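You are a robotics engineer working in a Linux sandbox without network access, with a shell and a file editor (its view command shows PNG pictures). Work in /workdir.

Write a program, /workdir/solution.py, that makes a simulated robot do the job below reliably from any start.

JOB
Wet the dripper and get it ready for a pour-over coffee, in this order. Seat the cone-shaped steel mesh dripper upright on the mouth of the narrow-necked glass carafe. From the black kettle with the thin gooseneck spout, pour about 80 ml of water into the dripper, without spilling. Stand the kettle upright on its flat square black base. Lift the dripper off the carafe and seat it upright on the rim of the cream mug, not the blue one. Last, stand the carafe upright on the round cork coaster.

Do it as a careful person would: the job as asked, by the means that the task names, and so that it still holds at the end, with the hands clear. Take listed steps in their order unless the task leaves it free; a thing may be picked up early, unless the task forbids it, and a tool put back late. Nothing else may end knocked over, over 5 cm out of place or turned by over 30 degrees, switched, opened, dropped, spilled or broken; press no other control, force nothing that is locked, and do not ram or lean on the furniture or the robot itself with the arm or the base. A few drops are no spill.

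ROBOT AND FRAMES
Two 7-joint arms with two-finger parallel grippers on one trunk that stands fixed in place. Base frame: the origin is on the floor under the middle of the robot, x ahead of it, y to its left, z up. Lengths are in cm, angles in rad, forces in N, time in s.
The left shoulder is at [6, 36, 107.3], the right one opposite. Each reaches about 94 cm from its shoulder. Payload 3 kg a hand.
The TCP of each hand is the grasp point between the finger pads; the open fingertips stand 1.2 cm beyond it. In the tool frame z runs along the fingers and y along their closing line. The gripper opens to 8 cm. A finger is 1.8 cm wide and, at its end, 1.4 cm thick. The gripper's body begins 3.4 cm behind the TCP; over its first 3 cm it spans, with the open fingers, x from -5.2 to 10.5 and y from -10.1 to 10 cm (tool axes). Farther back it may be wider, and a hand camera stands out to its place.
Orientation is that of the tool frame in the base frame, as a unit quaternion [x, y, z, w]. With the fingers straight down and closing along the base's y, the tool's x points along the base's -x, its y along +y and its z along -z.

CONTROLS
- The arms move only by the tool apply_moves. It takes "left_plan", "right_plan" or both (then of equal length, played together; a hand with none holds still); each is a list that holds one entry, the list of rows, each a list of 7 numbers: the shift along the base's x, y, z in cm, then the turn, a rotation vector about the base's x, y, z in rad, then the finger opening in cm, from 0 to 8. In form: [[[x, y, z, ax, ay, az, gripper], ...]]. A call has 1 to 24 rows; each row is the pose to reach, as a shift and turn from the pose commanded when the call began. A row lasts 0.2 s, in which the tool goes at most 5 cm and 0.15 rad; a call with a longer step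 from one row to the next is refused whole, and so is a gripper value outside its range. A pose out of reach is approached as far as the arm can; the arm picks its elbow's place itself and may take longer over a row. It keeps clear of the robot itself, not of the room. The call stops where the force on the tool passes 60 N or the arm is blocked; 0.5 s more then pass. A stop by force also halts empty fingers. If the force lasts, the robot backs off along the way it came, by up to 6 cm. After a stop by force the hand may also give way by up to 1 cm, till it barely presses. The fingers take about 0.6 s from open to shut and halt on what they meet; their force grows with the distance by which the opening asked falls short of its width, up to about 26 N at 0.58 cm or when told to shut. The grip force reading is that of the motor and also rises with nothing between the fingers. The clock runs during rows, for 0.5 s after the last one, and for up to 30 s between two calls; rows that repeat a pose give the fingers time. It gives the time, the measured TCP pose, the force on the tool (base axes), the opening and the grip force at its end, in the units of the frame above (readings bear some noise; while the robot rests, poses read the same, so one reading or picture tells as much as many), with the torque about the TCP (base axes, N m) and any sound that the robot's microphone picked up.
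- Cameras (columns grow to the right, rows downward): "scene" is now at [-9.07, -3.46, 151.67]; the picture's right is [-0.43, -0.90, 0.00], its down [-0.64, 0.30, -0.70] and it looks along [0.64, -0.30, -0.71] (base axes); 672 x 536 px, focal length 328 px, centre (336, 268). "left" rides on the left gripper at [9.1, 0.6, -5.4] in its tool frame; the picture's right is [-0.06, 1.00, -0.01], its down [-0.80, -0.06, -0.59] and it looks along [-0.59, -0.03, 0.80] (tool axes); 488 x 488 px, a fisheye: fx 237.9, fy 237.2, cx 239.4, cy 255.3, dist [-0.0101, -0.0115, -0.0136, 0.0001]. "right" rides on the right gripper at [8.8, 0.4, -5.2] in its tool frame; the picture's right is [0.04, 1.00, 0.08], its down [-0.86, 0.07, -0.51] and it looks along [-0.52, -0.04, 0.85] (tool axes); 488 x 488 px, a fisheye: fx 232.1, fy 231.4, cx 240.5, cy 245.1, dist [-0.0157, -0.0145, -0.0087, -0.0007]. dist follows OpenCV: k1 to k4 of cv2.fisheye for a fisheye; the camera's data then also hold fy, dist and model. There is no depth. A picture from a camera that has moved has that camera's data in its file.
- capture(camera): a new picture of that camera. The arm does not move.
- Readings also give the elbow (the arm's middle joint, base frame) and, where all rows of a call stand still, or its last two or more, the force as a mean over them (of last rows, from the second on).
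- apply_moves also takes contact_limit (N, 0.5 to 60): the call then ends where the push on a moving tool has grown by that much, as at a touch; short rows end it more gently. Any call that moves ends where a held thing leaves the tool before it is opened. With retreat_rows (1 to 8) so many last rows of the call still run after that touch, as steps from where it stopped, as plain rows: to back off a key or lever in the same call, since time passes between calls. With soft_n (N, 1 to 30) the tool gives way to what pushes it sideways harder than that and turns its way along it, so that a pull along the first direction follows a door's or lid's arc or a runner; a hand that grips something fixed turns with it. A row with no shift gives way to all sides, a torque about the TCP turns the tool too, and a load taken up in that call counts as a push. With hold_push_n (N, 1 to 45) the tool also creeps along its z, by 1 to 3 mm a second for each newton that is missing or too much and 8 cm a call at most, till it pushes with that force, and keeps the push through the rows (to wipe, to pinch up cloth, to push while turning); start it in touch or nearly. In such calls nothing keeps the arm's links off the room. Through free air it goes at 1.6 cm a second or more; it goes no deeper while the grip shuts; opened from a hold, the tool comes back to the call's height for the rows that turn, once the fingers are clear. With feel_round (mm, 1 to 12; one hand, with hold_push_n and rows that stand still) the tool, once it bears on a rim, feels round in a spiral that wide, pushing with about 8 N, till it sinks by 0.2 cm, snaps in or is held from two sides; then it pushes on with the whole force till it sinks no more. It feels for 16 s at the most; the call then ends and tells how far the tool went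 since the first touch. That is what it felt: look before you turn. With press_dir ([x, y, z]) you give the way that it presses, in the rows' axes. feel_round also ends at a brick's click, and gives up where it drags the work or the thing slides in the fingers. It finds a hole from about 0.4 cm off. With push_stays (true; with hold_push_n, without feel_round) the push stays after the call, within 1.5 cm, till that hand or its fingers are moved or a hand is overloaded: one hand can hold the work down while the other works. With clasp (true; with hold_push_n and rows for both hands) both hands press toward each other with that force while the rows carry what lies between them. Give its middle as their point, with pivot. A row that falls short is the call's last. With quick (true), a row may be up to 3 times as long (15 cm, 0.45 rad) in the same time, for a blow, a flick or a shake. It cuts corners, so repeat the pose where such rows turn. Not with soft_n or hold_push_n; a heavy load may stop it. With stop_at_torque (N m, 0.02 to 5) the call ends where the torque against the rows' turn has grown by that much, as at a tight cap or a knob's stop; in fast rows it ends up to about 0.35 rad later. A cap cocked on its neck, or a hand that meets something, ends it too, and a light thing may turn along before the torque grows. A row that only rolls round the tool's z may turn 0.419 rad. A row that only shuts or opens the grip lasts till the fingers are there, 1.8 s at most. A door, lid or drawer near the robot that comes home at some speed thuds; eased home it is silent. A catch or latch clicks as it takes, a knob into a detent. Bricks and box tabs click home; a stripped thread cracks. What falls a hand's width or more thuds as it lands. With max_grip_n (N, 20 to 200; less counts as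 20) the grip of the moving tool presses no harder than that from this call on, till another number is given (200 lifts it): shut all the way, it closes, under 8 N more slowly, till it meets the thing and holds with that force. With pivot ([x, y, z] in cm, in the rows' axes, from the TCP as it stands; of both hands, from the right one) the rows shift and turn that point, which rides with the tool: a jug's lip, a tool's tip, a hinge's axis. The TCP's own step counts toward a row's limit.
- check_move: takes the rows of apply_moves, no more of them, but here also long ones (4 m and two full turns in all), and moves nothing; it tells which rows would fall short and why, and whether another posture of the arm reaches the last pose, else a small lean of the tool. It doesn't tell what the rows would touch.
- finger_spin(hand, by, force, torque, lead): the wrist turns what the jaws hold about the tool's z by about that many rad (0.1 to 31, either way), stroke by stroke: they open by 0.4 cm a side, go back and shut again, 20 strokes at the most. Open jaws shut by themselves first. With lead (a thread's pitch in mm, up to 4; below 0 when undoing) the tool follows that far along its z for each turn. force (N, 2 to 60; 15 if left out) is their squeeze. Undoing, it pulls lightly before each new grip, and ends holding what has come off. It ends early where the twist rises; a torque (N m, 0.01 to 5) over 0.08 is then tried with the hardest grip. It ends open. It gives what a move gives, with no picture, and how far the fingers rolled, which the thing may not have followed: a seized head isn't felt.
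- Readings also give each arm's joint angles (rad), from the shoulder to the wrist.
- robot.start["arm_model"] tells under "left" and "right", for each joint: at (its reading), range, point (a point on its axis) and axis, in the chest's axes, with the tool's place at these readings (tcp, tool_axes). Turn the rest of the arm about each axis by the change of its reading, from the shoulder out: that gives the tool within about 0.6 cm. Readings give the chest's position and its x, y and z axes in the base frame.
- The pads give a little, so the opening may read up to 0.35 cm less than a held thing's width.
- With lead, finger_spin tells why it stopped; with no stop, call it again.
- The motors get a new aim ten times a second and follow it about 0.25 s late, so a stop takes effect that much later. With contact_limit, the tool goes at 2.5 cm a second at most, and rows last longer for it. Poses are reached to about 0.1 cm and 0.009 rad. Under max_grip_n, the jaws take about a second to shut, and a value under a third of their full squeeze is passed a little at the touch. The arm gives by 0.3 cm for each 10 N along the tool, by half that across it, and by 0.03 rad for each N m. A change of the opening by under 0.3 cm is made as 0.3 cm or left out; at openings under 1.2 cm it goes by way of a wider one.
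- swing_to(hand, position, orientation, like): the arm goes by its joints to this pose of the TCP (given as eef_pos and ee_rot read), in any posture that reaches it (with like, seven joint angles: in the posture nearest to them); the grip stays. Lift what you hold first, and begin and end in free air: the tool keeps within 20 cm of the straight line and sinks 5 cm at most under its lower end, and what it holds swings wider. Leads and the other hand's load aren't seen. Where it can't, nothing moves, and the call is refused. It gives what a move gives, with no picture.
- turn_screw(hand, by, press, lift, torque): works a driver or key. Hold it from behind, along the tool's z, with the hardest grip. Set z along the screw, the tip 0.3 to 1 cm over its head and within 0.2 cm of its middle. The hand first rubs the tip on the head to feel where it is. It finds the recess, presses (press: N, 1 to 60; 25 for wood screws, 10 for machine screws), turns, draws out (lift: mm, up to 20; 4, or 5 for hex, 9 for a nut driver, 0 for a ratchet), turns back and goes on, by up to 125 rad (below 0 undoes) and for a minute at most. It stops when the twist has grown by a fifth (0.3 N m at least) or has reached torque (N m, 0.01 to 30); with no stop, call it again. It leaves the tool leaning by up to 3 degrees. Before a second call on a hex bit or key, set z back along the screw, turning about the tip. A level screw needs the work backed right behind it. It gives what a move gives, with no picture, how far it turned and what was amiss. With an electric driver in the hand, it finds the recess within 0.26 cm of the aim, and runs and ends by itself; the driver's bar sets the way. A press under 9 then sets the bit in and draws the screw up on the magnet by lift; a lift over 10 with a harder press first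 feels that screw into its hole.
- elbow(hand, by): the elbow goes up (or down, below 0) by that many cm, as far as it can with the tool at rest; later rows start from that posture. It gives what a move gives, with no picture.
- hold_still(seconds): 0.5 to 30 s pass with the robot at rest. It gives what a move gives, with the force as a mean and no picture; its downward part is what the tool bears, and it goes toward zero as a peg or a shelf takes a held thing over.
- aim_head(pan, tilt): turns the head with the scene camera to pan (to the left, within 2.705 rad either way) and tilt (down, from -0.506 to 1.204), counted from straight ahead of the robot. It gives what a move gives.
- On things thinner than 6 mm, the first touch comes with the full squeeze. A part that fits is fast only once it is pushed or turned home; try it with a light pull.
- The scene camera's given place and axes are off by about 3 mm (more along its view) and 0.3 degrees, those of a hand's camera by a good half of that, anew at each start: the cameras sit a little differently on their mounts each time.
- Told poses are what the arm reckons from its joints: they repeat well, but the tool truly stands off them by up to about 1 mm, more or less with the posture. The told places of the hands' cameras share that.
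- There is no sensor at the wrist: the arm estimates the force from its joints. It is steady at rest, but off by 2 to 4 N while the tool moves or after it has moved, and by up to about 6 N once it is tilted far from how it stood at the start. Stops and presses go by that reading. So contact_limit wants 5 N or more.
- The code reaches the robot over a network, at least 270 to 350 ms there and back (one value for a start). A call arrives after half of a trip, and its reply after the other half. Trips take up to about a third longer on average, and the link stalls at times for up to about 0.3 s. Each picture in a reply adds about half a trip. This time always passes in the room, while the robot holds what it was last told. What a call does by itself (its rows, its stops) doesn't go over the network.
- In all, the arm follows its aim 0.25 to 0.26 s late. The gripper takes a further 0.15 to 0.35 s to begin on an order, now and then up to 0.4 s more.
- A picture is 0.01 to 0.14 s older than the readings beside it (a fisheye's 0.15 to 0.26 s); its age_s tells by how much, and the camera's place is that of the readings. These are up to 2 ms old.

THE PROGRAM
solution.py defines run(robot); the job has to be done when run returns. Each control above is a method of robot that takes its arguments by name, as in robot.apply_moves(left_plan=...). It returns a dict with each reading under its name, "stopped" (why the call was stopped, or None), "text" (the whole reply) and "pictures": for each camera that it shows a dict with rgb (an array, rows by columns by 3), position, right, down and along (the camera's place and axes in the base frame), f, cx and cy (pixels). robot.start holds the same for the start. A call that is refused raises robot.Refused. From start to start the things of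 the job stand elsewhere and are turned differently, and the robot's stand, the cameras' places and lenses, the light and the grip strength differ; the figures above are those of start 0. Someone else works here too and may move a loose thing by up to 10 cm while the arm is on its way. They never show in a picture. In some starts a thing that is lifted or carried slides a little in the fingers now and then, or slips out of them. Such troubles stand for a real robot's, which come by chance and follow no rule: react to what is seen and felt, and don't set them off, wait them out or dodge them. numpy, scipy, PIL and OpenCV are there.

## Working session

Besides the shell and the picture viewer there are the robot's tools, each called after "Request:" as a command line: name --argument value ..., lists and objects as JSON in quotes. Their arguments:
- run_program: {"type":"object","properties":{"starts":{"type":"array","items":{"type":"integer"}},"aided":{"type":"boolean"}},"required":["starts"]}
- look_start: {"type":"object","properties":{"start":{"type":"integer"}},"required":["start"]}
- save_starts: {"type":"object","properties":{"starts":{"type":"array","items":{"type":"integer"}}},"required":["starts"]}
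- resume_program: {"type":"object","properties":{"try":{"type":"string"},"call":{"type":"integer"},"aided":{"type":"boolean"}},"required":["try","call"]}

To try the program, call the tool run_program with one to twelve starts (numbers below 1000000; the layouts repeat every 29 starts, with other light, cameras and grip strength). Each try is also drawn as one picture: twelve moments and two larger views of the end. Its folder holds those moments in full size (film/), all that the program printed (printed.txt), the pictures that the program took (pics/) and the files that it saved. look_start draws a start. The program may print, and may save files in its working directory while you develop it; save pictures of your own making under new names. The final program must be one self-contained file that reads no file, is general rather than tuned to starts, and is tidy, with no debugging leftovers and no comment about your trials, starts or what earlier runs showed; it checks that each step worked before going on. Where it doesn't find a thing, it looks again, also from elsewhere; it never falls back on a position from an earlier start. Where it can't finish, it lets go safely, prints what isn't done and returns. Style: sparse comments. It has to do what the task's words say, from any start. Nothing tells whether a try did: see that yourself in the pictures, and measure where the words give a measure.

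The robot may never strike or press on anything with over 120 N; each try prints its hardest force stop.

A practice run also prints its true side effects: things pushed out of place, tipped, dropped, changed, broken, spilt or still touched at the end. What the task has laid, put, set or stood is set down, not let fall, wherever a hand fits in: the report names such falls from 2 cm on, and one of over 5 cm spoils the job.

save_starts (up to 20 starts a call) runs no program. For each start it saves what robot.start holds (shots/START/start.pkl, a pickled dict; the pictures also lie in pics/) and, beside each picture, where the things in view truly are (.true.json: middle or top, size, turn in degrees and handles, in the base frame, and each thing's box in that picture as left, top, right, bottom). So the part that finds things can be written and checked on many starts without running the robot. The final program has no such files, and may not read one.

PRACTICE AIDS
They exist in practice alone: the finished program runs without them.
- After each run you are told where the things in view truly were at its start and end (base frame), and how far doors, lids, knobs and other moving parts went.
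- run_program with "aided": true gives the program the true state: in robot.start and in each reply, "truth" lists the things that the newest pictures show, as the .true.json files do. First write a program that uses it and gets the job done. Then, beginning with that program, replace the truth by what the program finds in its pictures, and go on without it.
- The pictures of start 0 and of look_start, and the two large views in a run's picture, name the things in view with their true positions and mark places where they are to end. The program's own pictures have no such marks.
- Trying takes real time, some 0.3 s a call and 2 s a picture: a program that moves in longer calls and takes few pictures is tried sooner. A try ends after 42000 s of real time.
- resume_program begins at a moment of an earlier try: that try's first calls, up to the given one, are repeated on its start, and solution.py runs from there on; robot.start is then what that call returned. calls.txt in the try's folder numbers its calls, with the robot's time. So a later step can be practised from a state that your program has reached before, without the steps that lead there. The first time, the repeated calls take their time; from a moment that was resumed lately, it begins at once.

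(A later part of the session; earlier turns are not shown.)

```bash
cd /workdir && cat p3_job.py
```

```text
# ---------------------------------------------------------------- the job

POUR_ML, POUR_SHORT_ML = 80.0, 6.0
STIRRED_CM, UNDER_WAY_ML = 0.27, 9.0
LOOKOUT_Z = 118.0
LEFT_REST, RIGHT_REST = np.array([32.0, 50.0, 122.0]), np.array([42.0, -40.0, 120.0])
# Heights over the table at which the hand, or the foot of what it carries, passes over the clutter.
HAND_CLEAR = 33.0
CARRY_CLEAR = {"dripper": 29.5, "kettle": 14.5, "carafe": 3.0}
OPENING = {"dripper": 3.0, "kettle": 5.0, "carafe": 8.0}
DRIPPER_GAP = 0.13
SEAT_TOLERANCE = {"carafe": 0.3, "mug": 0.35, "base": 0.6, "coaster": 1.2}
KETTLE_GRIP_PITCH, KETTLE_CARRY_PITCH = rad(78), rad(66)


def far_reach(points, place):
    """How far these points go past a thing, into room that may be taken by something tall."""
    return max(0.0, (points[..., 0] - place[0]).max() - 4.0)


def crowding(points, things, wanted):
    return max(0.0, wanted - clearance(points, things))


class Job:
    def __init__(self, robot):
        self.hand, self.watcher = Arm(robot, "right"), Arm(robot, "left")
        self.table = None
        self.things = {}
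        self.hold = None
        self.poured = 0.0

    def others(self, name):
        return [thing for thing in self.things.values() if thing.name != name]

    def travel(self, pos, rot, clear=None, **pace):
        """Up, across and down to a pose."""
        hand = self.hand
        clear = self.table + HAND_CLEAR if clear is None else clear
        if hand.pos[2] < clear - 0.5:
            hand.move(at_height(hand.pos, clear), **pace)
        hand.move(at_height(pos, max(clear, pos[2])), rot, **pace)
        if pos[2] < clear:
            hand.move(pos, rot, **pace)

    def rest_watcher(self):
        if np.linalg.norm(self.watcher.pos - LEFT_REST) > 2:
            self.watcher.try_move(at_height(self.watcher.pos, min(self.watcher.pos[2] + 10, LEFT_REST[2])))
            self.watcher.move(LEFT_REST, hand_pose(0))

    # ------------------------------------------------------------ looking

    def look_from(self, poses):
        views = []
        for pos, rot in poses:
            if self.hand.pos[2] < pos[2] - 2:
                self.hand.try_move(at_height(self.hand.pos, pos[2]))
            self.hand.try_move(self.hand.within_reach(pos, rot), rot)
            views.append(self.hand.look())
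        return views

    def sweep(self, x, z, backward=False, yaw=0.0):
        row = np.linspace([x + 4, -62, z], [x - 4, 8, z], 4)
        return self.look_from((pos, hand_pose(yaw)) for pos in (row[::-1] if backward else row))

    def second_sweep(self):
        z = self.table + HAND_CLEAR + 6
        return self.sweep(38, z, yaw=0.5) + self.sweep(54, z, backward=True, yaw=-0.4)

    def close_views(self, place, yaw=0.0):
        over = at_height(place, max(self.table + HAND_CLEAR, place[2] + 15)) + 2 * heading(yaw)
        return self.look_from((over + side * heading(yaw + np.pi / 2), hand_pose(yaw)) for side in (-6, 6))

    def survey(self):
        self.rest_watcher()
        self.hand.mount, self.things = np.zeros(6), {}
        views = self.sweep(42, LOOKOUT_Z)
        self.table = table_height(views)
        views += self.sweep(60, self.table + HAND_CLEAR + 1, backward=True)
        things = {name: find(views, name, WORK_AREA, [self.table]) for name in SHAPES}
        if not all(things.values()):
            views += self.second_sweep()
            things = {name: thing or find(views, name, WORK_AREA, [self.table]) for name, thing in things.items()}
        for name, thing in things.items():
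            if thing is None:
                raise Trouble(f"the {name} is not to be seen")

        middle = at_height(np.mean([things[name].top for name in ("carafe", "mug", "coaster")], 0),
                           self.table + HAND_CLEAR + 2)
        rots = hand_pose(0, rad(62)), rim_pinch(rad(130)), hand_pose(rad(70)), hand_pose(rad(150))
        views += self.look_from((middle - 12 * at_height(rot.apply(UP), 0), rot) for rot in rots)
        self.hand.mount = calibrate(views, [thing for name, thing in things.items() if name != "base"])
        self.table = things["coaster"].top[2] - SHAPES["coaster"].height
        for thing in things.values():
            thing.height = thing.top[2] - self.table
        self.things = things
        return True

    def search(self, name, views, area):
        """Seeks a thing that was seen before, on the table and on what it may stand on."""
        old, coaster = self.things[name], self.things["coaster"]
        supports = {"dripper": ["carafe", "mug"], "kettle": ["base"]}.get(name, [])
        thing = find(views, name, area, [self.table] + [self.things[support].top[2] for support in supports], old)
        if name == "carafe" and (thing is None or apart(thing.top, coaster.top) < coaster.radius):
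            return find(views, name, around(coaster.top, 9), [coaster.top[2]], old)
        return thing

    def sight(self, name, views):
        """Finds a thing in these pictures, at or near where it was, and notes its place."""
        old = self.things[name]
        thing = confirm(views, old) or self.search(name, views, around(old.top, 16 + old.radius))
        if thing is not None:
            self.things[name] = thing
        return thing

    def locate(self, name):
        """Looks for a thing from above, then from another side, then all over the table."""
        for yaw in (0.0, rad(90)):
            views = self.close_views(self.things[name].top, yaw)
            thing = self.sight(name, views)
            if thing is not None:
                if name in HANDLES:
                    thing.yaw = handle_yaw(views, thing, before=thing)
                return thing
        thing = self.search(name, self.second_sweep(), WORK_AREA)
        if thing is None:
            raise Trouble(f"the {name} is not to be seen standing upright")
        self.things[name] = thing
        return thing

    def still_there(self, name):
        thing = confirm([self.hand.look()], self.things[name])
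        if thing is None:
            raise Trouble(f"the {name} is no longer where it was")
        return thing

    def off_seat(self, name, support):
        """How far a thing stands from the middle of its support, in tolerances; infinite if it is not on it."""
        foot, seat = self.locate(name).foot, self.things[support]
        if abs(foot[2] - seat.top[2]) > min(1.0, seat.height / 2):
            return np.inf
        if name == "dripper" and apart(foot, seat.top) > seat.radius:
            seat.top = at_height(foot, seat.top[2])
        return apart(foot, seat.top) / SEAT_TOLERANCE[support]

    def place(self, name, support, take, put):
        """Carries a thing onto its support until it is seen to stand there well."""
        if self.hold is None and self.off_seat(name, support) < 1.7:
            return True
        for allowed in (1.0, 1.3, 1.7):
            if self.hold is None:
                take()
            put()
            if self.off_seat(name, support) < allowed:
                return True
        return False

    # ------------------------------------------------------------ holding and letting go

    def release(self, foot):
        """Opens the fingers on a thing that stands, notes where, and draws the hand out."""
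        hand, thing = self.hand, self.hold.thing
        thing.top, thing.yaw = foot + thing.height * UP, bearing(self.hold.rot.apply([1, 0, 0]))
        self.things[thing.name], self.hold = thing, None
        hand.grip(OPENING[thing.name])
        hand.move(hand.pos - 6 * hand.ahead, step=1)

    def put_back(self):
        """Sets what the hand holds down where it came from."""
        hand, thing = self.hand, self.hold.thing
        if thing.name == "kettle" and self.bears_kettle():
            self.stand_kettle(thing.foot, thing.yaw)
        elif thing.name == "dripper" and hand.width > 0.08:
            self.carry_dripper(thing.foot + 2 * UP, thing.yaw)
            self.lower_dripper(thing.foot + DRIPPER_GAP * UP, thing.yaw)
        elif thing.name == "carafe" and hand.width > 3:
            self.carry_carafe(thing.foot, hand.rot)
            self.lower_carafe(thing.foot)
        self.hold = None

    def let_go(self):
        """Empties the hand and takes both hands out of the way."""
        hand = self.hand
        if self.hold is not None:
            self.put_back()
        if hand.opening < 3:
            hand.grip(np.clip(hand.width + 3, 3, 8))
        if self.table is not None and hand.pos[2] < self.table + HAND_CLEAR - 1:
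            hand.try_move(hand.pos - 4 * hand.ahead, step=1)
            above = at_height(hand.pos, self.table + HAND_CLEAR + 2)
            if not hand.try_move(above, step=2):
                hand.move(hand.within_reach(above, hand.rot), step=2)
        self.rest_watcher()
        hand.unwind(RIGHT_REST, hand_pose(0))

    # ------------------------------------------------------------ dripper

    def pinch_pose(self, top, side):
        rot = rim_pinch(side)
        return top + 0.952 * self.things["dripper"].radius * heading(side) + 1.15 * rot.apply(UP), rot

    def pinch_sides(self, dripper, seat):
        """The sides on which the hand takes up and sets down the dripper."""
        others = self.others("dripper")
        seated = copy(dripper)
        seated.top = seat.top + dripper.height * UP
        if seat.name == "carafe":
            shun, later = self.pour_heading() + np.pi, others
        else:
            carafe = copy(self.things["carafe"])
            carafe.top = self.things["coaster"].top + carafe.height * UP
            shun, later = bearing(carafe.top + self.things["carafe"].top - 2 * seat.top), others + [carafe]

        def hand_cost(top, side):
            pos, rot = self.pinch_pose(top, side)
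            points = pos + rot.apply(hand_points(3))
            back = pos - 6 * rot.apply(UP)
            strain = max(self.hand.strain(p, rot) for p in (pos, back, at_height(back, self.table + HAND_CLEAR)))
            return 5 * crowding(points, others, 2.5) + 3 * strain + far_reach(points, top) + 0.5 * abs(side - np.pi)

        def handle_cost(yaw):
            points = seated.points(HANDLES["dripper"], yaw)
            return (5 * crowding(points, [thing for thing in later if thing is not seat], 3) + far_reach(points, seat.top)
                    + 8 * max(0, rad(100) - abs(wrap(yaw - shun))))

        sides = rad(np.arange(90, 271, 10))
        take = {side: hand_cost(dripper.top, side) for side in sides if abs(wrap(side - dripper.yaw)) > rad(38)}
        put = {side: hand_cost(seated.top, side) for side in sides}
        return min(product(take, put), key=lambda s: take[s[0]] + put[s[1]] + handle_cost(dripper.yaw + s[1] - s[0]))

    def check_dripper(self):
        """Sees how the dripper sits in the fingers, and gives the picture."""
        if self.hand.width < 0.08:
            raise Trouble("the dripper is not in the fingers")
        view = self.hand.look()
        slide, share = self.hold.measure(view, rad([0, -8, 8, -16, 16, -26, 26]), (14, 9, 5, 3))
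        if share > 0.62 and self.hold.shift_of(np.zeros(3), slide) > 0.6:
            self.hold.slide(slide)
        return view

    def take_dripper(self, support):
        hand = self.hand
        side = self.pinch_sides(self.things["dripper"], self.things[support])[0]
        pos, rot = self.pinch_pose(self.things["dripper"].top, side)
        hand.opening = OPENING["dripper"]
        self.travel(pos - 5 * rot.apply(UP), rot)
        dripper = self.still_there("dripper")
        hand.approach(*self.pinch_pose(dripper.top, side))
        hand.grip(0)
        if not 0.08 < hand.width < 1.0:
            raise Trouble("the fingers missed the dripper's wall")
        self.hold = Hold(hand, dripper)
        self.hold.slide(DRIPPER_SAG)
        hand.move(hand.pos + 2 * UP, step=0.5)
        self.check_dripper()

    def carry_dripper(self, foot, yaw):
        pos, rot = self.hold.hand_for(foot, spin(yaw))
        near = apart(self.hold.in_base(np.zeros(3)), foot) < 2 and (rot * self.hand.rot.inv()).magnitude() < 0.5
        if near:
            self.hand.move(pos, rot, step=2.5)
        else:
            self.travel(pos, rot, self.table + CARRY_CLEAR["dripper"] + pos[2] - foot[2], step=2.5)

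    def look_past_dripper(self, place, yaw):
        """Two pictures from right over a place, with the dripper held off to one side."""
        over = at_height(place, self.table + CARRY_CLEAR["dripper"] + 0.5)
        pos, rot = self.hold.hand_for(over, spin(yaw))
        out = at_height(pos + rot.apply(CAMERA) - over, 0)
        views = []
        for side in (-0.3, 0.3):
            self.carry_dripper(over - out + side * np.cross(UP, out), yaw)
            views.append(self.hold.hide_in(self.hand.look()))
        return views

    def lower_dripper(self, foot, yaw):
        self.hand.move(*self.hold.hand_for(foot + 0.8 * UP, spin(yaw)), step=0.6, turn=0.05)
        for _ in range(2):
            self.hand.try_move(*self.hold.hand_for(foot, spin(yaw)), step=0.15, contact_limit=8)
            if np.linalg.norm(self.hold.in_base(np.zeros(3)) - foot) < 0.6:
                return self.release(foot - DRIPPER_GAP * UP)
        raise Trouble("the dripper met something on its way down")

    def put_dripper(self, support):
        hand, hold = self.hand, self.hold
        take, put = self.pinch_sides(self.things["dripper"], self.things[support])
        yaw = hold.thing.yaw + put - take
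        tried = np.full(3, np.inf)
        for _ in range(4):
            aim = self.things[support].top
            seat = self.sight(support, self.look_past_dripper(aim, yaw))
            if seat is None:
                break
            if apart(seat.top, aim) > 2:
                continue
            self.check_dripper()
            # The last stretch comes in from the robot's side, clear of what may overhang the far side.
            near = seat.top + [-2.5, 0, 3]
            self.carry_dripper(near, yaw)
            hand.move(*hold.hand_for(seat.top + 2 * UP, spin(yaw)), step=1.5)
            if stands_as_noted(self.check_dripper(), seat) or apart(seat.top, tried) < 0.5:
                return self.lower_dripper(seat.top + DRIPPER_GAP * UP, yaw)
            hand.move(*hold.hand_for(near, spin(yaw)), step=1.5)
            tried = seat.top
        self.put_back()
        self.locate(support)

    def dripper_on(self, support):
        return self.place("dripper", support, lambda: self.take_dripper(support), lambda: self.put_dripper(support))

    # ------------------------------------------------------------ kettle

    def bears_kettle(self):
        loads = []
        for shift in (0.4, -0.2, 0.4, -0.2):
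            self.hand.try_move(self.hand.pos + shift * UP)
            loads.append(-self.hand.force[2])
        return np.mean(loads) > 4

    def take_kettle(self):
        """Shuts the fingers under the handle's top bar, so that the kettle hangs caged against the palm."""
        hand, kettle = self.hand, self.locate("kettle")
        pos, rot = kettle.points((-7.9, 13.45))[0] - 1.7 * UP, hand_pose(kettle.yaw, KETTLE_GRIP_PITCH)
        hand.opening = OPENING["kettle"]
        self.travel(pos - 7 * rot.apply(UP) + 5 * UP, rot)
        self.still_there("kettle")
        hand.move(pos - 5 * rot.apply(UP), rot)
        hand.approach(pos, rot)
        hand.grip(0)
        if hand.width > 0.8:
            raise Trouble("the fingers did not shut round the kettle's handle")
        pivot = hand.to_tool(hand.pos + UP)
        self.hold = Hold(hand, kettle, pivot)
        self.hold.slide([0, 0, 0, 0, KETTLE_GRIP_PITCH - KETTLE_CARRY_PITCH, 0])
        hand.move(*self.hold.hand_for(kettle.foot + 2 * UP, spin(kettle.yaw)), step=0.4, turn=0.03, point=pivot)
        if not self.bears_kettle():
            raise Trouble("the kettle did not come up with the hand")
        hand.move(*self.hold.hand_for(at_height(kettle.foot, self.table + CARRY_CLEAR["kettle"]), spin(kettle.yaw)), step=1)

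    def stand_kettle(self, foot, yaw):
        hand, hold = self.hand, self.hold
        self.level_kettle()
        self.rest_watcher()
        if apart(hold.in_base(np.zeros(3)), foot) > 3:
            high = self.table + CARRY_CLEAR["kettle"]
            hand.move(*hold.hand_for(at_height(hold.thing.foot, high), spin(yaw)), step=2, turn=0.06, point=hold.foot)
            hand.move(*hold.hand_for(at_height(foot, high - 4), spin(yaw)), step=2)
        hand.move(*hold.hand_for(foot + 3 * UP, spin(yaw)), step=1, turn=0.06, point=hold.foot)
        pos, rot = hold.hand_for(foot, spin(yaw))
        hand.move(pos + UP, rot, step=0.4, contact_limit=25)
        loose = hand_pose(yaw, KETTLE_GRIP_PITCH)
        pos = pos + rot.apply(hold.pivot) - loose.apply(hold.pivot)
        hand.try_move(pos, loose, step=0.3, turn=0.03, point=hold.pivot, contact_limit=25)
        if np.linalg.norm(hand.pos - pos) > 0.8:
            raise Trouble("the kettle met something on its way down")
        self.release(foot)

    def put_kettle(self):
        top = self.things["base"].top
        self.stand_kettle(top, bearing(top - self.hand.shoulder) + rad(15))

    def kettle_on_base(self):
        return self.place("kettle", "base", self.take_kettle, self.put_kettle)

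    # ------------------------------------------------------------ pouring

    def pour_heading(self):
        way = bearing(self.things["carafe"].top - self.things["kettle"].top)
        return way - np.clip(wrap(way - rad(85)), -0.6, 0.6)

    def watch_poses(self):
        """Poses of the left hand that show the water and the spout from the side, the best first."""
        carafe = self.things["carafe"]
        ranked = []
        for side in rad(np.arange(100, 201, 5)):
            rot = hand_pose(side + np.pi, rad(46))
            eye = carafe.foot + 25 * heading(side) + 24 * UP
            pos = eye - rot.apply(CAMERA)
            sight = np.linspace(carafe.foot + 1.5 * UP + 3.8 * heading(side + np.pi + np.linspace(-1, 1, 5)), eye, 30)
            cost = (crowding(sight, [self.things["mug"]], 1.5) + self.watcher.strain(pos, rot)
                    + abs(wrap(side - self.pour_heading() - rad(65))))
            ranked.append((cost, pos, rot))
        return [pose[1:] for pose in sorted(ranked, key=lambda pose: pose[0])]

    def post_watcher(self):
        """Brings the left camera to where it sees the dripper in its place and the water's edge."""
        for pos, rot in self.watch_poses()[:9:4]:
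            if apart(self.watcher.pos, pos) > 3:
                self.watcher.try_move(at_height(self.watcher.pos, max(self.watcher.pos[2], pos[2] + 8)))
                self.watcher.try_move(pos + 8 * UP, rot)
            self.watcher.try_move(pos, rot)
            view = self.watcher.look()
            if stands_as_noted(view, self.things["dripper"]) and Gauge([view], self.things["carafe"], self.poured).contrast > 8:
                return
        raise Trouble("the left camera does not see the carafe with the dripper on it")

    def kettle_tilt(self):
        return -np.arcsin(self.hold.rot.apply([1, 0, 0])[2])

    def aim_spout(self, tilt, back=0.0):
        """Tilts the kettle about its spout's tip, which comes lower over the dripper as the tilt grows."""
        yaw, upright = self.pour_heading(), ramp(tilt, rad(22), 0)
        tip = self.things["dripper"].top + (3.0 + 2.0 * upright) * UP - (1.5 + 1.8 * upright + back) * heading(yaw)
        pose = self.hold.hand_for(tip, spin(yaw) * spin(tilt, [0, 1, 0]), SPOUT_TIP)
        self.hand.move(*pose, step=2, turn=0.05, point=self.hold.in_tool(SPOUT_TIP))

    def watch_kettle(self):
        """Takes a picture with the left camera and follows any slide of the kettle in the hand."""
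        view = self.watcher.look()
        slide, share = self.hold.measure(view, [0], (4, 2.5, 2))
        if share < 0.6:
            slide, share = self.hold.measure(view, rad(np.arange(-8, 17, 2)), (4, 2.5, 2))
        if share < 0.4:
            raise Trouble("the kettle is not to be seen in the hand")
        slid = self.hold.shift_of(SPOUT_TIP, slide) > 0.6
        if slid:
            self.hold.slide(slide)
        return view, slid

    def level_kettle(self):
        """Raises the spout out of the dripper and brings the kettle upright."""
        hand, hold = self.hand, self.hold
        tip, yaw = hold.in_base(SPOUT_TIP), bearing(hold.rot.apply([1, 0, 0]))
        if apart(tip, self.things["dripper"].top) < 8:
            tip = at_height(tip, self.things["dripper"].top[2] + 6)
            for back, tilt in ((1, min(self.kettle_tilt(), rad(15))), (8, 0)):
                pose = hold.hand_for(tip - back * heading(yaw), spin(yaw) * spin(tilt, [0, 1, 0]), SPOUT_TIP)
                hand.move(*pose, step=2, turn=0.06, point=hold.in_tool(SPOUT_TIP))

    def run_water(self, gauge, tilt):
        """Tilts on until a thin stream runs, keeps it up to the mark and stops it. Gives the last tilt."""
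        levels = [self.poured]
        mark = POUR_ML + STIRRED_CM * gauge.area - UNDER_WAY_ML
        onset = None
        while levels[-1] < mark:
            stalled = len(levels) > 3 and levels[-1] - levels[-4] < 4
            if onset is None or stalled:
                tilt += rad(1.0 if onset is None else 0.7)
                if tilt > (rad(58) if onset is None else onset + rad(8)):
                    raise Trouble("the water in the carafe does not rise")
                self.aim_spout(tilt)
                levels = []
            view, slid = self.watch_kettle()
            if slid:
                self.aim_spout(tilt)
            levels.append(gauge.read(view))
            if onset is None and levels[-1] > self.poured + 7:
                onset = tilt
            if onset is not None:
                self.poured = max(self.poured, levels[-1] - STIRRED_CM * gauge.area)
        self.aim_spout(tilt - rad(5.5))
        return tilt

    def settled_water(self, gauge):
        levels = []
        while len(levels) < 3 or np.ptp(levels[-3:]) > 2 and len(levels) < 12:
            self.hand.rest(2)
            levels.append(gauge.read(self.watcher.look()))
        return np.median(levels[-3:])

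    def pour(self):
        if self.poured > POUR_ML - POUR_SHORT_ML:
            return True
        if not self.dripper_on("carafe"):
            return False
        base = self.things["base"]
        views = self.close_views(base.top - [14, 0, 0])
        self.things["base"] = find(views, "base", around(base.top, 24), [self.table]) or self.locate("base")
        self.take_kettle()
        self.post_watcher()
        self.aim_spout(0, back=5)
        self.watch_kettle()
        tilt = rad(10)
        self.aim_spout(tilt)
        views = [self.watch_kettle()[0] for _ in range(3)]
        if not stands_as_noted(views[-1], self.things["dripper"]):
            raise Trouble("the dripper is no longer under the spout")
        gauge = Gauge(views, self.things["carafe"], self.poured)
        for _ in range(3):
            tilt = self.run_water(gauge, tilt) - rad(3)
            self.poured = self.settled_water(gauge)
            if self.poured > POUR_ML - POUR_SHORT_ML:
                print(f"Poured about {self.poured:.0f} ml.")
                self.level_kettle()
                return True
        raise Trouble("too little water has come into the carafe")

    # ------------------------------------------------------------ carafe

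    def carafe_grip(self, foot):
        """The pose in which the hand holds the neck from above with most room, were the carafe to stand there."""
        pos = foot + (self.things["carafe"].height - 2.1) * UP

        def cost(yaw):
            points = pos + hand_pose(yaw).apply(hand_points(8))
            return (5 * crowding(points, self.others("carafe"), 2) + 0.3 * abs(yaw - rad(45))
                    + far_reach(points, foot) * ramp(np.sin(2 * yaw), 0.5, -0.2))

        return pos, hand_pose(min(rad(np.arange(-60, 171, 10)), key=cost))

    def carry_carafe(self, foot, rot):
        """Carries the carafe low over the table round the other things, or else over them."""
        hand, hold, others = self.hand, self.hold, self.others("carafe")
        start = hold.in_base(np.zeros(3))
        low = self.table + CARRY_CLEAR["carafe"]
        a, b = at_height(start, low), at_height(foot, low)
        body = np.concatenate([circle(z * UP, r, n=16)[0] for r, z in ((4.1, 0), (4.1, 5), (4.0, 9), (2.8, 13))]) * hold.scale

        def room(*stops):
            return clearance(np.linspace(stops[:-1], stops[1:], 12)[..., None, :] + body, others)

        wanted = min(2.0, room(a, a) - 0.1, room(b, b) - 0.1)
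        detours = sorted(level_grid(around((a + b) / 2, 14), low, 2).reshape(-1, 3), key=lambda p: apart(p, a) + apart(p, b))
        via = next((p for p in detours if room(a, p, b) >= wanted), None)
        stops = [a, via, b] if via is not None else [a + 17 * UP, b + 17 * UP, b]
        turned = [hand.rot] + [rot] * (len(stops) - 1)
        for stop, rot in zip(stops, turned):
            hand.move(stop - rot.apply(hold.foot), rot, step=1.5, turn=0.1)

    def lower_carafe(self, foot):
        hand = self.hand
        pos = foot - hand.rot.apply(self.hold.foot)
        for _ in range(4):
            touched = not hand.try_move(pos - 0.5 * UP, step=0.15, contact_limit=7)
            if not touched or hand.pos[2] < pos[2] + 0.3 or hand.force[2] > 5:
                break
        self.release(foot)

    def take_carafe(self):
        hand = self.hand
        if apart(self.things["carafe"].top, self.things["coaster"].top) > 5:
            self.locate("coaster")
        pos, rot = self.carafe_grip(self.things["carafe"].foot)
        hand.opening = OPENING["carafe"]
        self.travel(pos + 7.5 * UP, rot)
        carafe = self.still_there("carafe")
        hand.move(at_height(carafe.top, pos[2] + 4.5), rot)
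        hand.approach(at_height(carafe.top, pos[2]), rot)
        hand.grip(0)
        if not 1.3 < hand.width / carafe.radius < 2.1:
            raise Trouble("the fingers missed the carafe's neck")
        self.hold = Hold(hand, carafe)
        hand.move(hand.pos + 1.5 * UP, step=0.5)

    def put_carafe(self):
        for _ in range(3):
            aim = self.things["coaster"].top
            self.carry_carafe(aim, self.carafe_grip(aim)[1])
            if self.hand.width < 3:
                raise Trouble("the carafe is not in the fingers")
            coaster = self.sight("coaster", [self.hold.hide_in(self.hand.look())])
            if coaster is None:
                break
            if apart(coaster.top, aim) < 0.6:
                return self.lower_carafe(aim + 0.1 * UP)
        self.put_back()

    def carafe_on_coaster(self):
        return self.place("carafe", "coaster", self.take_carafe, self.put_carafe)

    def finish(self):
        done = self.kettle_on_base() and self.dripper_on("mug") and self.carafe_on_coaster()
        self.let_go()
        return done


def run(robot):
    job = Job(robot)
    steps = [("find the things", job.survey),
             ("seat the dripper on the carafe", lambda: job.dripper_on("carafe")),
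             ("pour the water", job.pour),
             ("stand the kettle on its base", job.kettle_on_base),
             ("seat the dripper on the cream mug", lambda: job.dripper_on("mug")),
             ("stand the carafe on the coaster", job.carafe_on_coaster),
             ("see that everything still stands", job.finish)]

    def attempt(name, action):
        try:
            return action()
        except (Trouble, robot.Refused) as trouble:
            print(f"Trying to {name}: {trouble}.")
            return False

    for k, (name, step) in enumerate(steps):
        for _ in range(4):
            if attempt(name, step):
                break
            attempt("let go", job.let_go)
        else:
            print("Not done: " + "; ".join(name for name, _ in steps[k:]) + ".")
            return
    print("Done.")
```

```bash
cd /workdir && cat p2_arm.py hooks.py dev.py mk.sh sumr.sh
```

```text
# ---------------------------------------------------------------- arms

UPPER_ARM, FOREARM = 32.7, 39.3
CAMERA = np.array([9.0, 0.5, -5.3])


class Trouble(Exception):
    """A step that cannot be finished."""


def spin(angle, axis=UP):
    return Rot.from_rotvec(angle * np.asarray(axis, float))


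def hand_pose(yaw, pitch=np.pi / 2):
    """Fingers toward yaw and pitch below level, closing on a level line; the camera trails them."""
    z, y = heading(yaw) * np.cos(pitch) - UP * np.sin(pitch), heading(yaw + np.pi / 2)
    return Rot.from_matrix(np.c_[np.cross(y, z), y, z])


def rim_pinch(side):
    """Fingers along the dripper's wall, on the side that faces this way."""
    return spin(WALL_SLOPE, heading(side + np.pi / 2)) * hand_pose(side - np.pi / 2)


def hand_points(opening):
    """Points on the outside of the gripper, its camera and its fingers, in the tool frame."""
    body = [(x, y, -3.4) for x in (-3, 2.5) for y in np.linspace(-10, 10, 9)]
    camera = [(x, y, -3.4) for x in (-5.2, 5, 8, 11) for y in (-3, 0, 3)]
    fingers = [(x, side * (opening / 2 + out), z) for x in (-1, 1) for side in (-1, 1) for out, z in ((1.4, 1.2), (2.7, -1.5))]
    return np.array(body + camera + fingers)


class Arm:
    def __init__(self, robot, side):
        self.robot, self.side = robot, side
        self.shoulder = np.array([6.0, 36.0 if side == "left" else -36.0, 107.3])
        self.mid_yaw = rad(-60 if side == "left" else 60)
        self.mount = np.zeros(6)
        self.opening = 8.0
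        self.first_joints = list(map(float, robot.start[f"{side}_joint angles"]))
        self.read(robot.start)

    def read(self, reply):
        self.pos = np.array(reply[f"{self.side}_eef_pos"], float)
        self.rot = Rot.from_quat(reply[f"{self.side}_ee_rot"])
        self.width = reply[f"{self.side}_gripper_width"]
        self.force = np.array(reply[f"{self.side}_wrist_force"], float)
        self.stopped = reply.get("stopped")

    @property
    def ahead(self):
        return self.rot.apply(UP)

    def to_tool(self, points):
        return self.rot.inv().apply(points - self.pos)

    def to_base(self, points):
        return self.pos + self.rot.apply(points)

    def strain(self, pos, rot):
        """By how much a pose is too near or too far for the arm, or bends its wrist back too far."""
        along = rot.apply(UP)
        flange = pos - 21 * along - self.shoulder
        wrist = flange - 8.8 * unit(flange - (flange @ along) * along)
        stretch, out = np.linalg.norm(wrist), heading(bearing(wrist))
        fold = np.arccos(np.clip((FOREARM ** 2 + stretch ** 2 - UPPER_ARM ** 2) / (2 * FOREARM * stretch), -1, 1))
        bend = np.arctan2(-wrist[2], wrist @ out) + fold - np.arctan2(-along[2], along @ out)
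        return max(0.0, 24 - stretch, stretch - 69, 20 * (bend - 0.1))

    def within_reach(self, pos, rot):
        out = heading(bearing(pos - self.shoulder))
        return pos + min(range(-30, 21), key=lambda k: 100 * self.strain(pos + k * out, rot) + abs(k)) * out

    def _yaw(self, rot):
        return wrap(bearing(rot.apply([0, 1, 0])) - np.pi / 2 - self.mid_yaw)

    def _rows(self, poses):
        rows = [[*(pos - self.pos), *(rot * self.rot.inv()).as_rotvec(), self.opening] for pos, rot in poses]
        return {f"{self.side}_plan": [np.array(rows).tolist()]}

    def _path(self, pos, rot, step, turn, point):
        """Poses that take a point of the tool along a line, turning the way that the wrist allows."""
        yaw = self._yaw(rot) - self._yaw(self.rot)
        lean = (spin(-yaw) * rot * self.rot.inv()).as_rotvec()
        start, end = self.to_base(point), pos + rot.apply(point)
        angle = abs(yaw) + np.linalg.norm(lean)
        length = np.linalg.norm(end - start) + angle * np.linalg.norm(point)
        shares = np.linspace(0, 1, 2 + int(max(length / step, angle / turn)))[1:]
        rots = [spin(t * yaw) * spin(t, lean) * self.rot for t in shares]
        return [(start + t * (end - start) - r.apply(point), r) for t, r in zip(shares, rots)]

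    def try_move(self, pos, rot=None, step=4.0, turn=0.13, point=np.zeros(3), **options):
        """Moves to a pose and tells whether the hand got there unhindered."""
        rot = self.rot if rot is None else rot
        poses = self._path(pos, rot, step, turn, point)
        for k in range(0, len(poses), 24):
            part = poses[k:k + 24]
            self.read(self.robot.apply_moves(**self._rows(part), **options))
            miss, twist = np.linalg.norm(part[-1][0] - self.pos), (part[-1][1] * self.rot.inv()).magnitude()
            if self.stopped or miss > 0.8 or twist > 0.06:
                return False
        return True

    def move(self, pos, rot=None, **options):
        if not self.try_move(pos, rot, **options):
            raise Trouble(f"the {self.side} hand could not get to {np.round(pos)} ({self.stopped or 'out of reach'})")

    def approach(self, pos, rot):
        """Goes slowly into a grip. The force reading drifts, so it takes a second touch to give up."""
        if not self.try_move(pos, rot, step=0.5, contact_limit=8):
            self.move(pos, rot, step=0.3, contact_limit=8)

    def unwind(self, pos, rot):
        """Goes to a pose in free air, in a posture like the first."""
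        self.try_move(pos, rot)
        self.read(self.robot.swing_to(hand=self.side, position=pos.tolist(), orientation=rot.as_quat().tolist(),
                                      like=self.first_joints))

    def grip(self, opening):
        self.opening = float(opening)
        self.read(self.robot.apply_moves(**self._rows([(self.pos, self.rot)] * 4)))

    def rest(self, seconds):
        self.read(self.robot.hold_still(seconds=seconds))

    def look(self):
        picture = self.robot.capture(camera=self.side)["pictures"][self.side]
        return View(picture, self.pos, self.rot, self.width, self.mount)


# ================= dev hooks
_TN={'dripper':'mesh coffee dripper','kettle':'gooseneck kettle','carafe':'glass carafe'}
def _hook(owner,name,after=None,tag=False):
    f=owner[name] if isinstance(owner,dict) else getattr(owner,name)
    def g(*a,**k):
        old=REC.tag
        if tag: REC.tag=' '.join([name]+[x for x in a if isinstance(x,str)])
        try: r=f(*a,**k)
        except Trouble as e:
            if not hasattr(e,'seen'): e.seen=1; dbg('TROUBLE',name,e)
            raise
        finally: REC.tag=old
        if after: after(r,*a)
        return r
    owner.__setitem__(name,g) if isinstance(owner,dict) else setattr(owner,name,g)
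def _e(t): return 'None' if t is None else '%s q%.2f'%((t.top-true_top(REC.T,t.name)) if REC.T else t.top,t.quality)
def _note(**k): REC.log[-1].update(k)
def _meas(r,h,*a):
    n=h.thing.name; c=copy(h); c.slide(r[0]); t=REC.now.get(_TN[n]); m=np.array([1.4,0,7.35] if n=='kettle' else [1.8,0,3.7]); sh=h.shift_of(SPOUT_TIP*(n=='kettle'),r[0])
    _note(hold=(h.foot,h.turn.as_quat(),h.scale,h.pivot),share=r[1])
    if n=='dripper' or sh>.6 or r[1]<.6: dbg('held',n,r[0][:3],np.degrees(r[0][3:]).round(1),r[1],'shift',sh,*(['err',h.in_base(m)-t['centre'],'fit',c.in_base(m)-t['centre'],t['tilt']] if t else []))
_lv=[]
def _conf(r,v,t):
    if r is None: dbg('UNCONFIRMED',t.name,_e(t),'' if t.name=='base' else _e(fit_ring(v,t.name,t.top,t.radius,True)))
def _water(r,j,*a): dbg('water',np.degrees(r),' '.join('%.0f'%x for x in _lv)); _lv.clear()
_hook(globals(),'confirm',_conf)
_hook(globals(),'stands_as_noted',lambda r,*a: r or dbg('NOT AS NOTED'))
_hook(Arm,'look',lambda r,a:_note(mount=a.mount))
_hook(Job,'survey',lambda r,j:dbg('survey',j.table,*['%s %s %s'%(n[:3],_e(t),t.scale) for n,t in j.things.items()]),True)
_hook(Job,'locate',lambda r,j,n:dbg('locate',n,_e(r),'yaw %.0f'%np.degrees(r.yaw)),True)
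_hook(Job,'still_there',lambda r,j,n:dbg('still',n,_e(r)),True)
_hook(Job,'sight',lambda r,j,n,v:REC.tag[:3]=='put' and dbg('sight',n,_e(r)))
_hook(Job,'off_seat',lambda r,j,n,s:dbg('SEAT',n,s,r*SEAT_TOLERANCE[s],'true',(true_top(REC.T,n)-true_top(REC.T,s))[:2]))
_hook(Job,'pinch_sides',lambda r,j,d,s:dbg('sides',np.degrees([*r,d.yaw,wrap(d.yaw+r[1]-r[0])]).round()))
_hook(Job,'run_water',_water,True)
_hook(Job,'settled_water',lambda r,j,g:(dbg('POURED',r,np.round(_lv),'gauge',g.start,g.softness,g.contrast),_lv.clear()),True)
_hook(Gauge,'read',lambda r,*a:_lv.append(r))
_hook(Hold,'measure',_meas)
for _n in('check_dripper','post_watcher','pour','take_carafe','put_carafe','take_dripper','put_dripper','look_past_dripper','take_kettle','stand_kettle','let_go'): _hook(Job,_n,None,True)


# ================= dev wrapper
import pickle as _pk, traceback as _tb
_lines=[]
def dbg(*a):
    _lines.append('#%d %.0fs '%(REC.n,REC.t)+' '.join(('%.2f'%x if isinstance(x,(float,np.floating)) else str(x)) for x in a))
np.set_printoptions(precision=2,suppress=True,linewidth=200)
class Rec:
    def __init__(s,r):
        s._r=r; s.start=r.start; s.Refused=r.Refused; s.log=[]; s.T={}; s.n=0; s.t=0; s.last=r.start; s.tag=''; s.calls=[]; s.upd(r.start)
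    def upd(s,rep):
        s.now={t['name']+('_top' if 'top' in t else ''):t for t in rep.get('truth') or []}; s.T.update(s.now)
    def __getattr__(s,n):
        f=getattr(s._r,n)
        def g(**k):
            rep=f(**k); s.n+=1
            if n=='capture':
                s.upd(rep); c=k['camera']; p=dict(rep['pictures'][c]); p.update(cam=c,n=s.n,t=s.t,T=dict(s.T),now=s.now,tag=s.tag,read={a:b for a,b in s.last.items() if a not in('pictures','truth','arm_model','text')}); s.log.append(p)
            elif 't' in rep:
                s.t=rep['t']; s.last=rep; s.calls.append((s.n,{a:b for a,b in rep.items() if a not in('pictures','truth','text')}))
                if rep.get('stopped'): dbg('stop:',str(rep['stopped'])[:90],rep['right_wrist_force'])
                for a in rep:
                    if 'sound' in a or 'hear' in a: dbg(a,rep[a])
            return rep
        return g
def true_top(T,name):
    try:
        s=T['gooseneck kettle']['size'][0]/30.7
        if name=='dripper':
            d=T['mesh coffee dripper']; return np.array(d['centre'])-1.8*s*heading(rad(d['yaw']))+UP*3.55*s
        if name=='kettle':
            k=T['gooseneck kettle']; return np.array(k['centre'])+1.4*s*heading(rad(k['yaw']))+UP*7.35*s
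        return np.array(T[dict(carafe='carafe mouth_top',mug='cream mug rim_top',coaster='coaster_top',base='kettle base_top')[name]]['top'])-UP*(0 if name=='base' else .13)
    except KeyError: return np.full(3,np.nan)
_run=run
def run(robot):
    global REC
    REC=Rec(robot)
    try: _run(REC)
    except Exception: _tb.print_exc(file=__import__('sys').stdout)
    for p in REC.log: p['rgb']=cv2.imencode('.png',np.asarray(p['rgb']))[1]
    _pk.dump(REC.log,open('log.pkl','wb')); _pk.dump(REC.calls,open('calls.pkl','wb'))
    open('log.txt','w').write('\n'.join(_lines)+'\n')
#!/bin/bash
cd /workdir
if [ "$1" = final ]; then cat p1_vision.py p2_arm.py p3_job.py > solution.py
elif [ -n "$1" ]; then cat p1_vision.py p2_arm.py "$@" dev.py > solution.py
else cat p1_vision.py p2_arm.py p3_job.py hooks.py dev.py > solution.py; fi
python -m py_compile solution.py
#!/bin/bash
for d in runs/$1_*; do echo "== $d $(tail -1 $d/log.txt | cut -d' ' -f1,2)"; grep -E "POURED|TROUBLE|NOT AS|UNCONF|sound" $d/log.txt | sed 's/  */ /g' | cut -c1-130 | head -${2:-8}; grep -E "SEAT" $d/log.txt | grep -v inf | sed 's/  */ /g' | awk '{printf "%s:%s ", substr($5,1,3), $6} END {print ""}'; done
```

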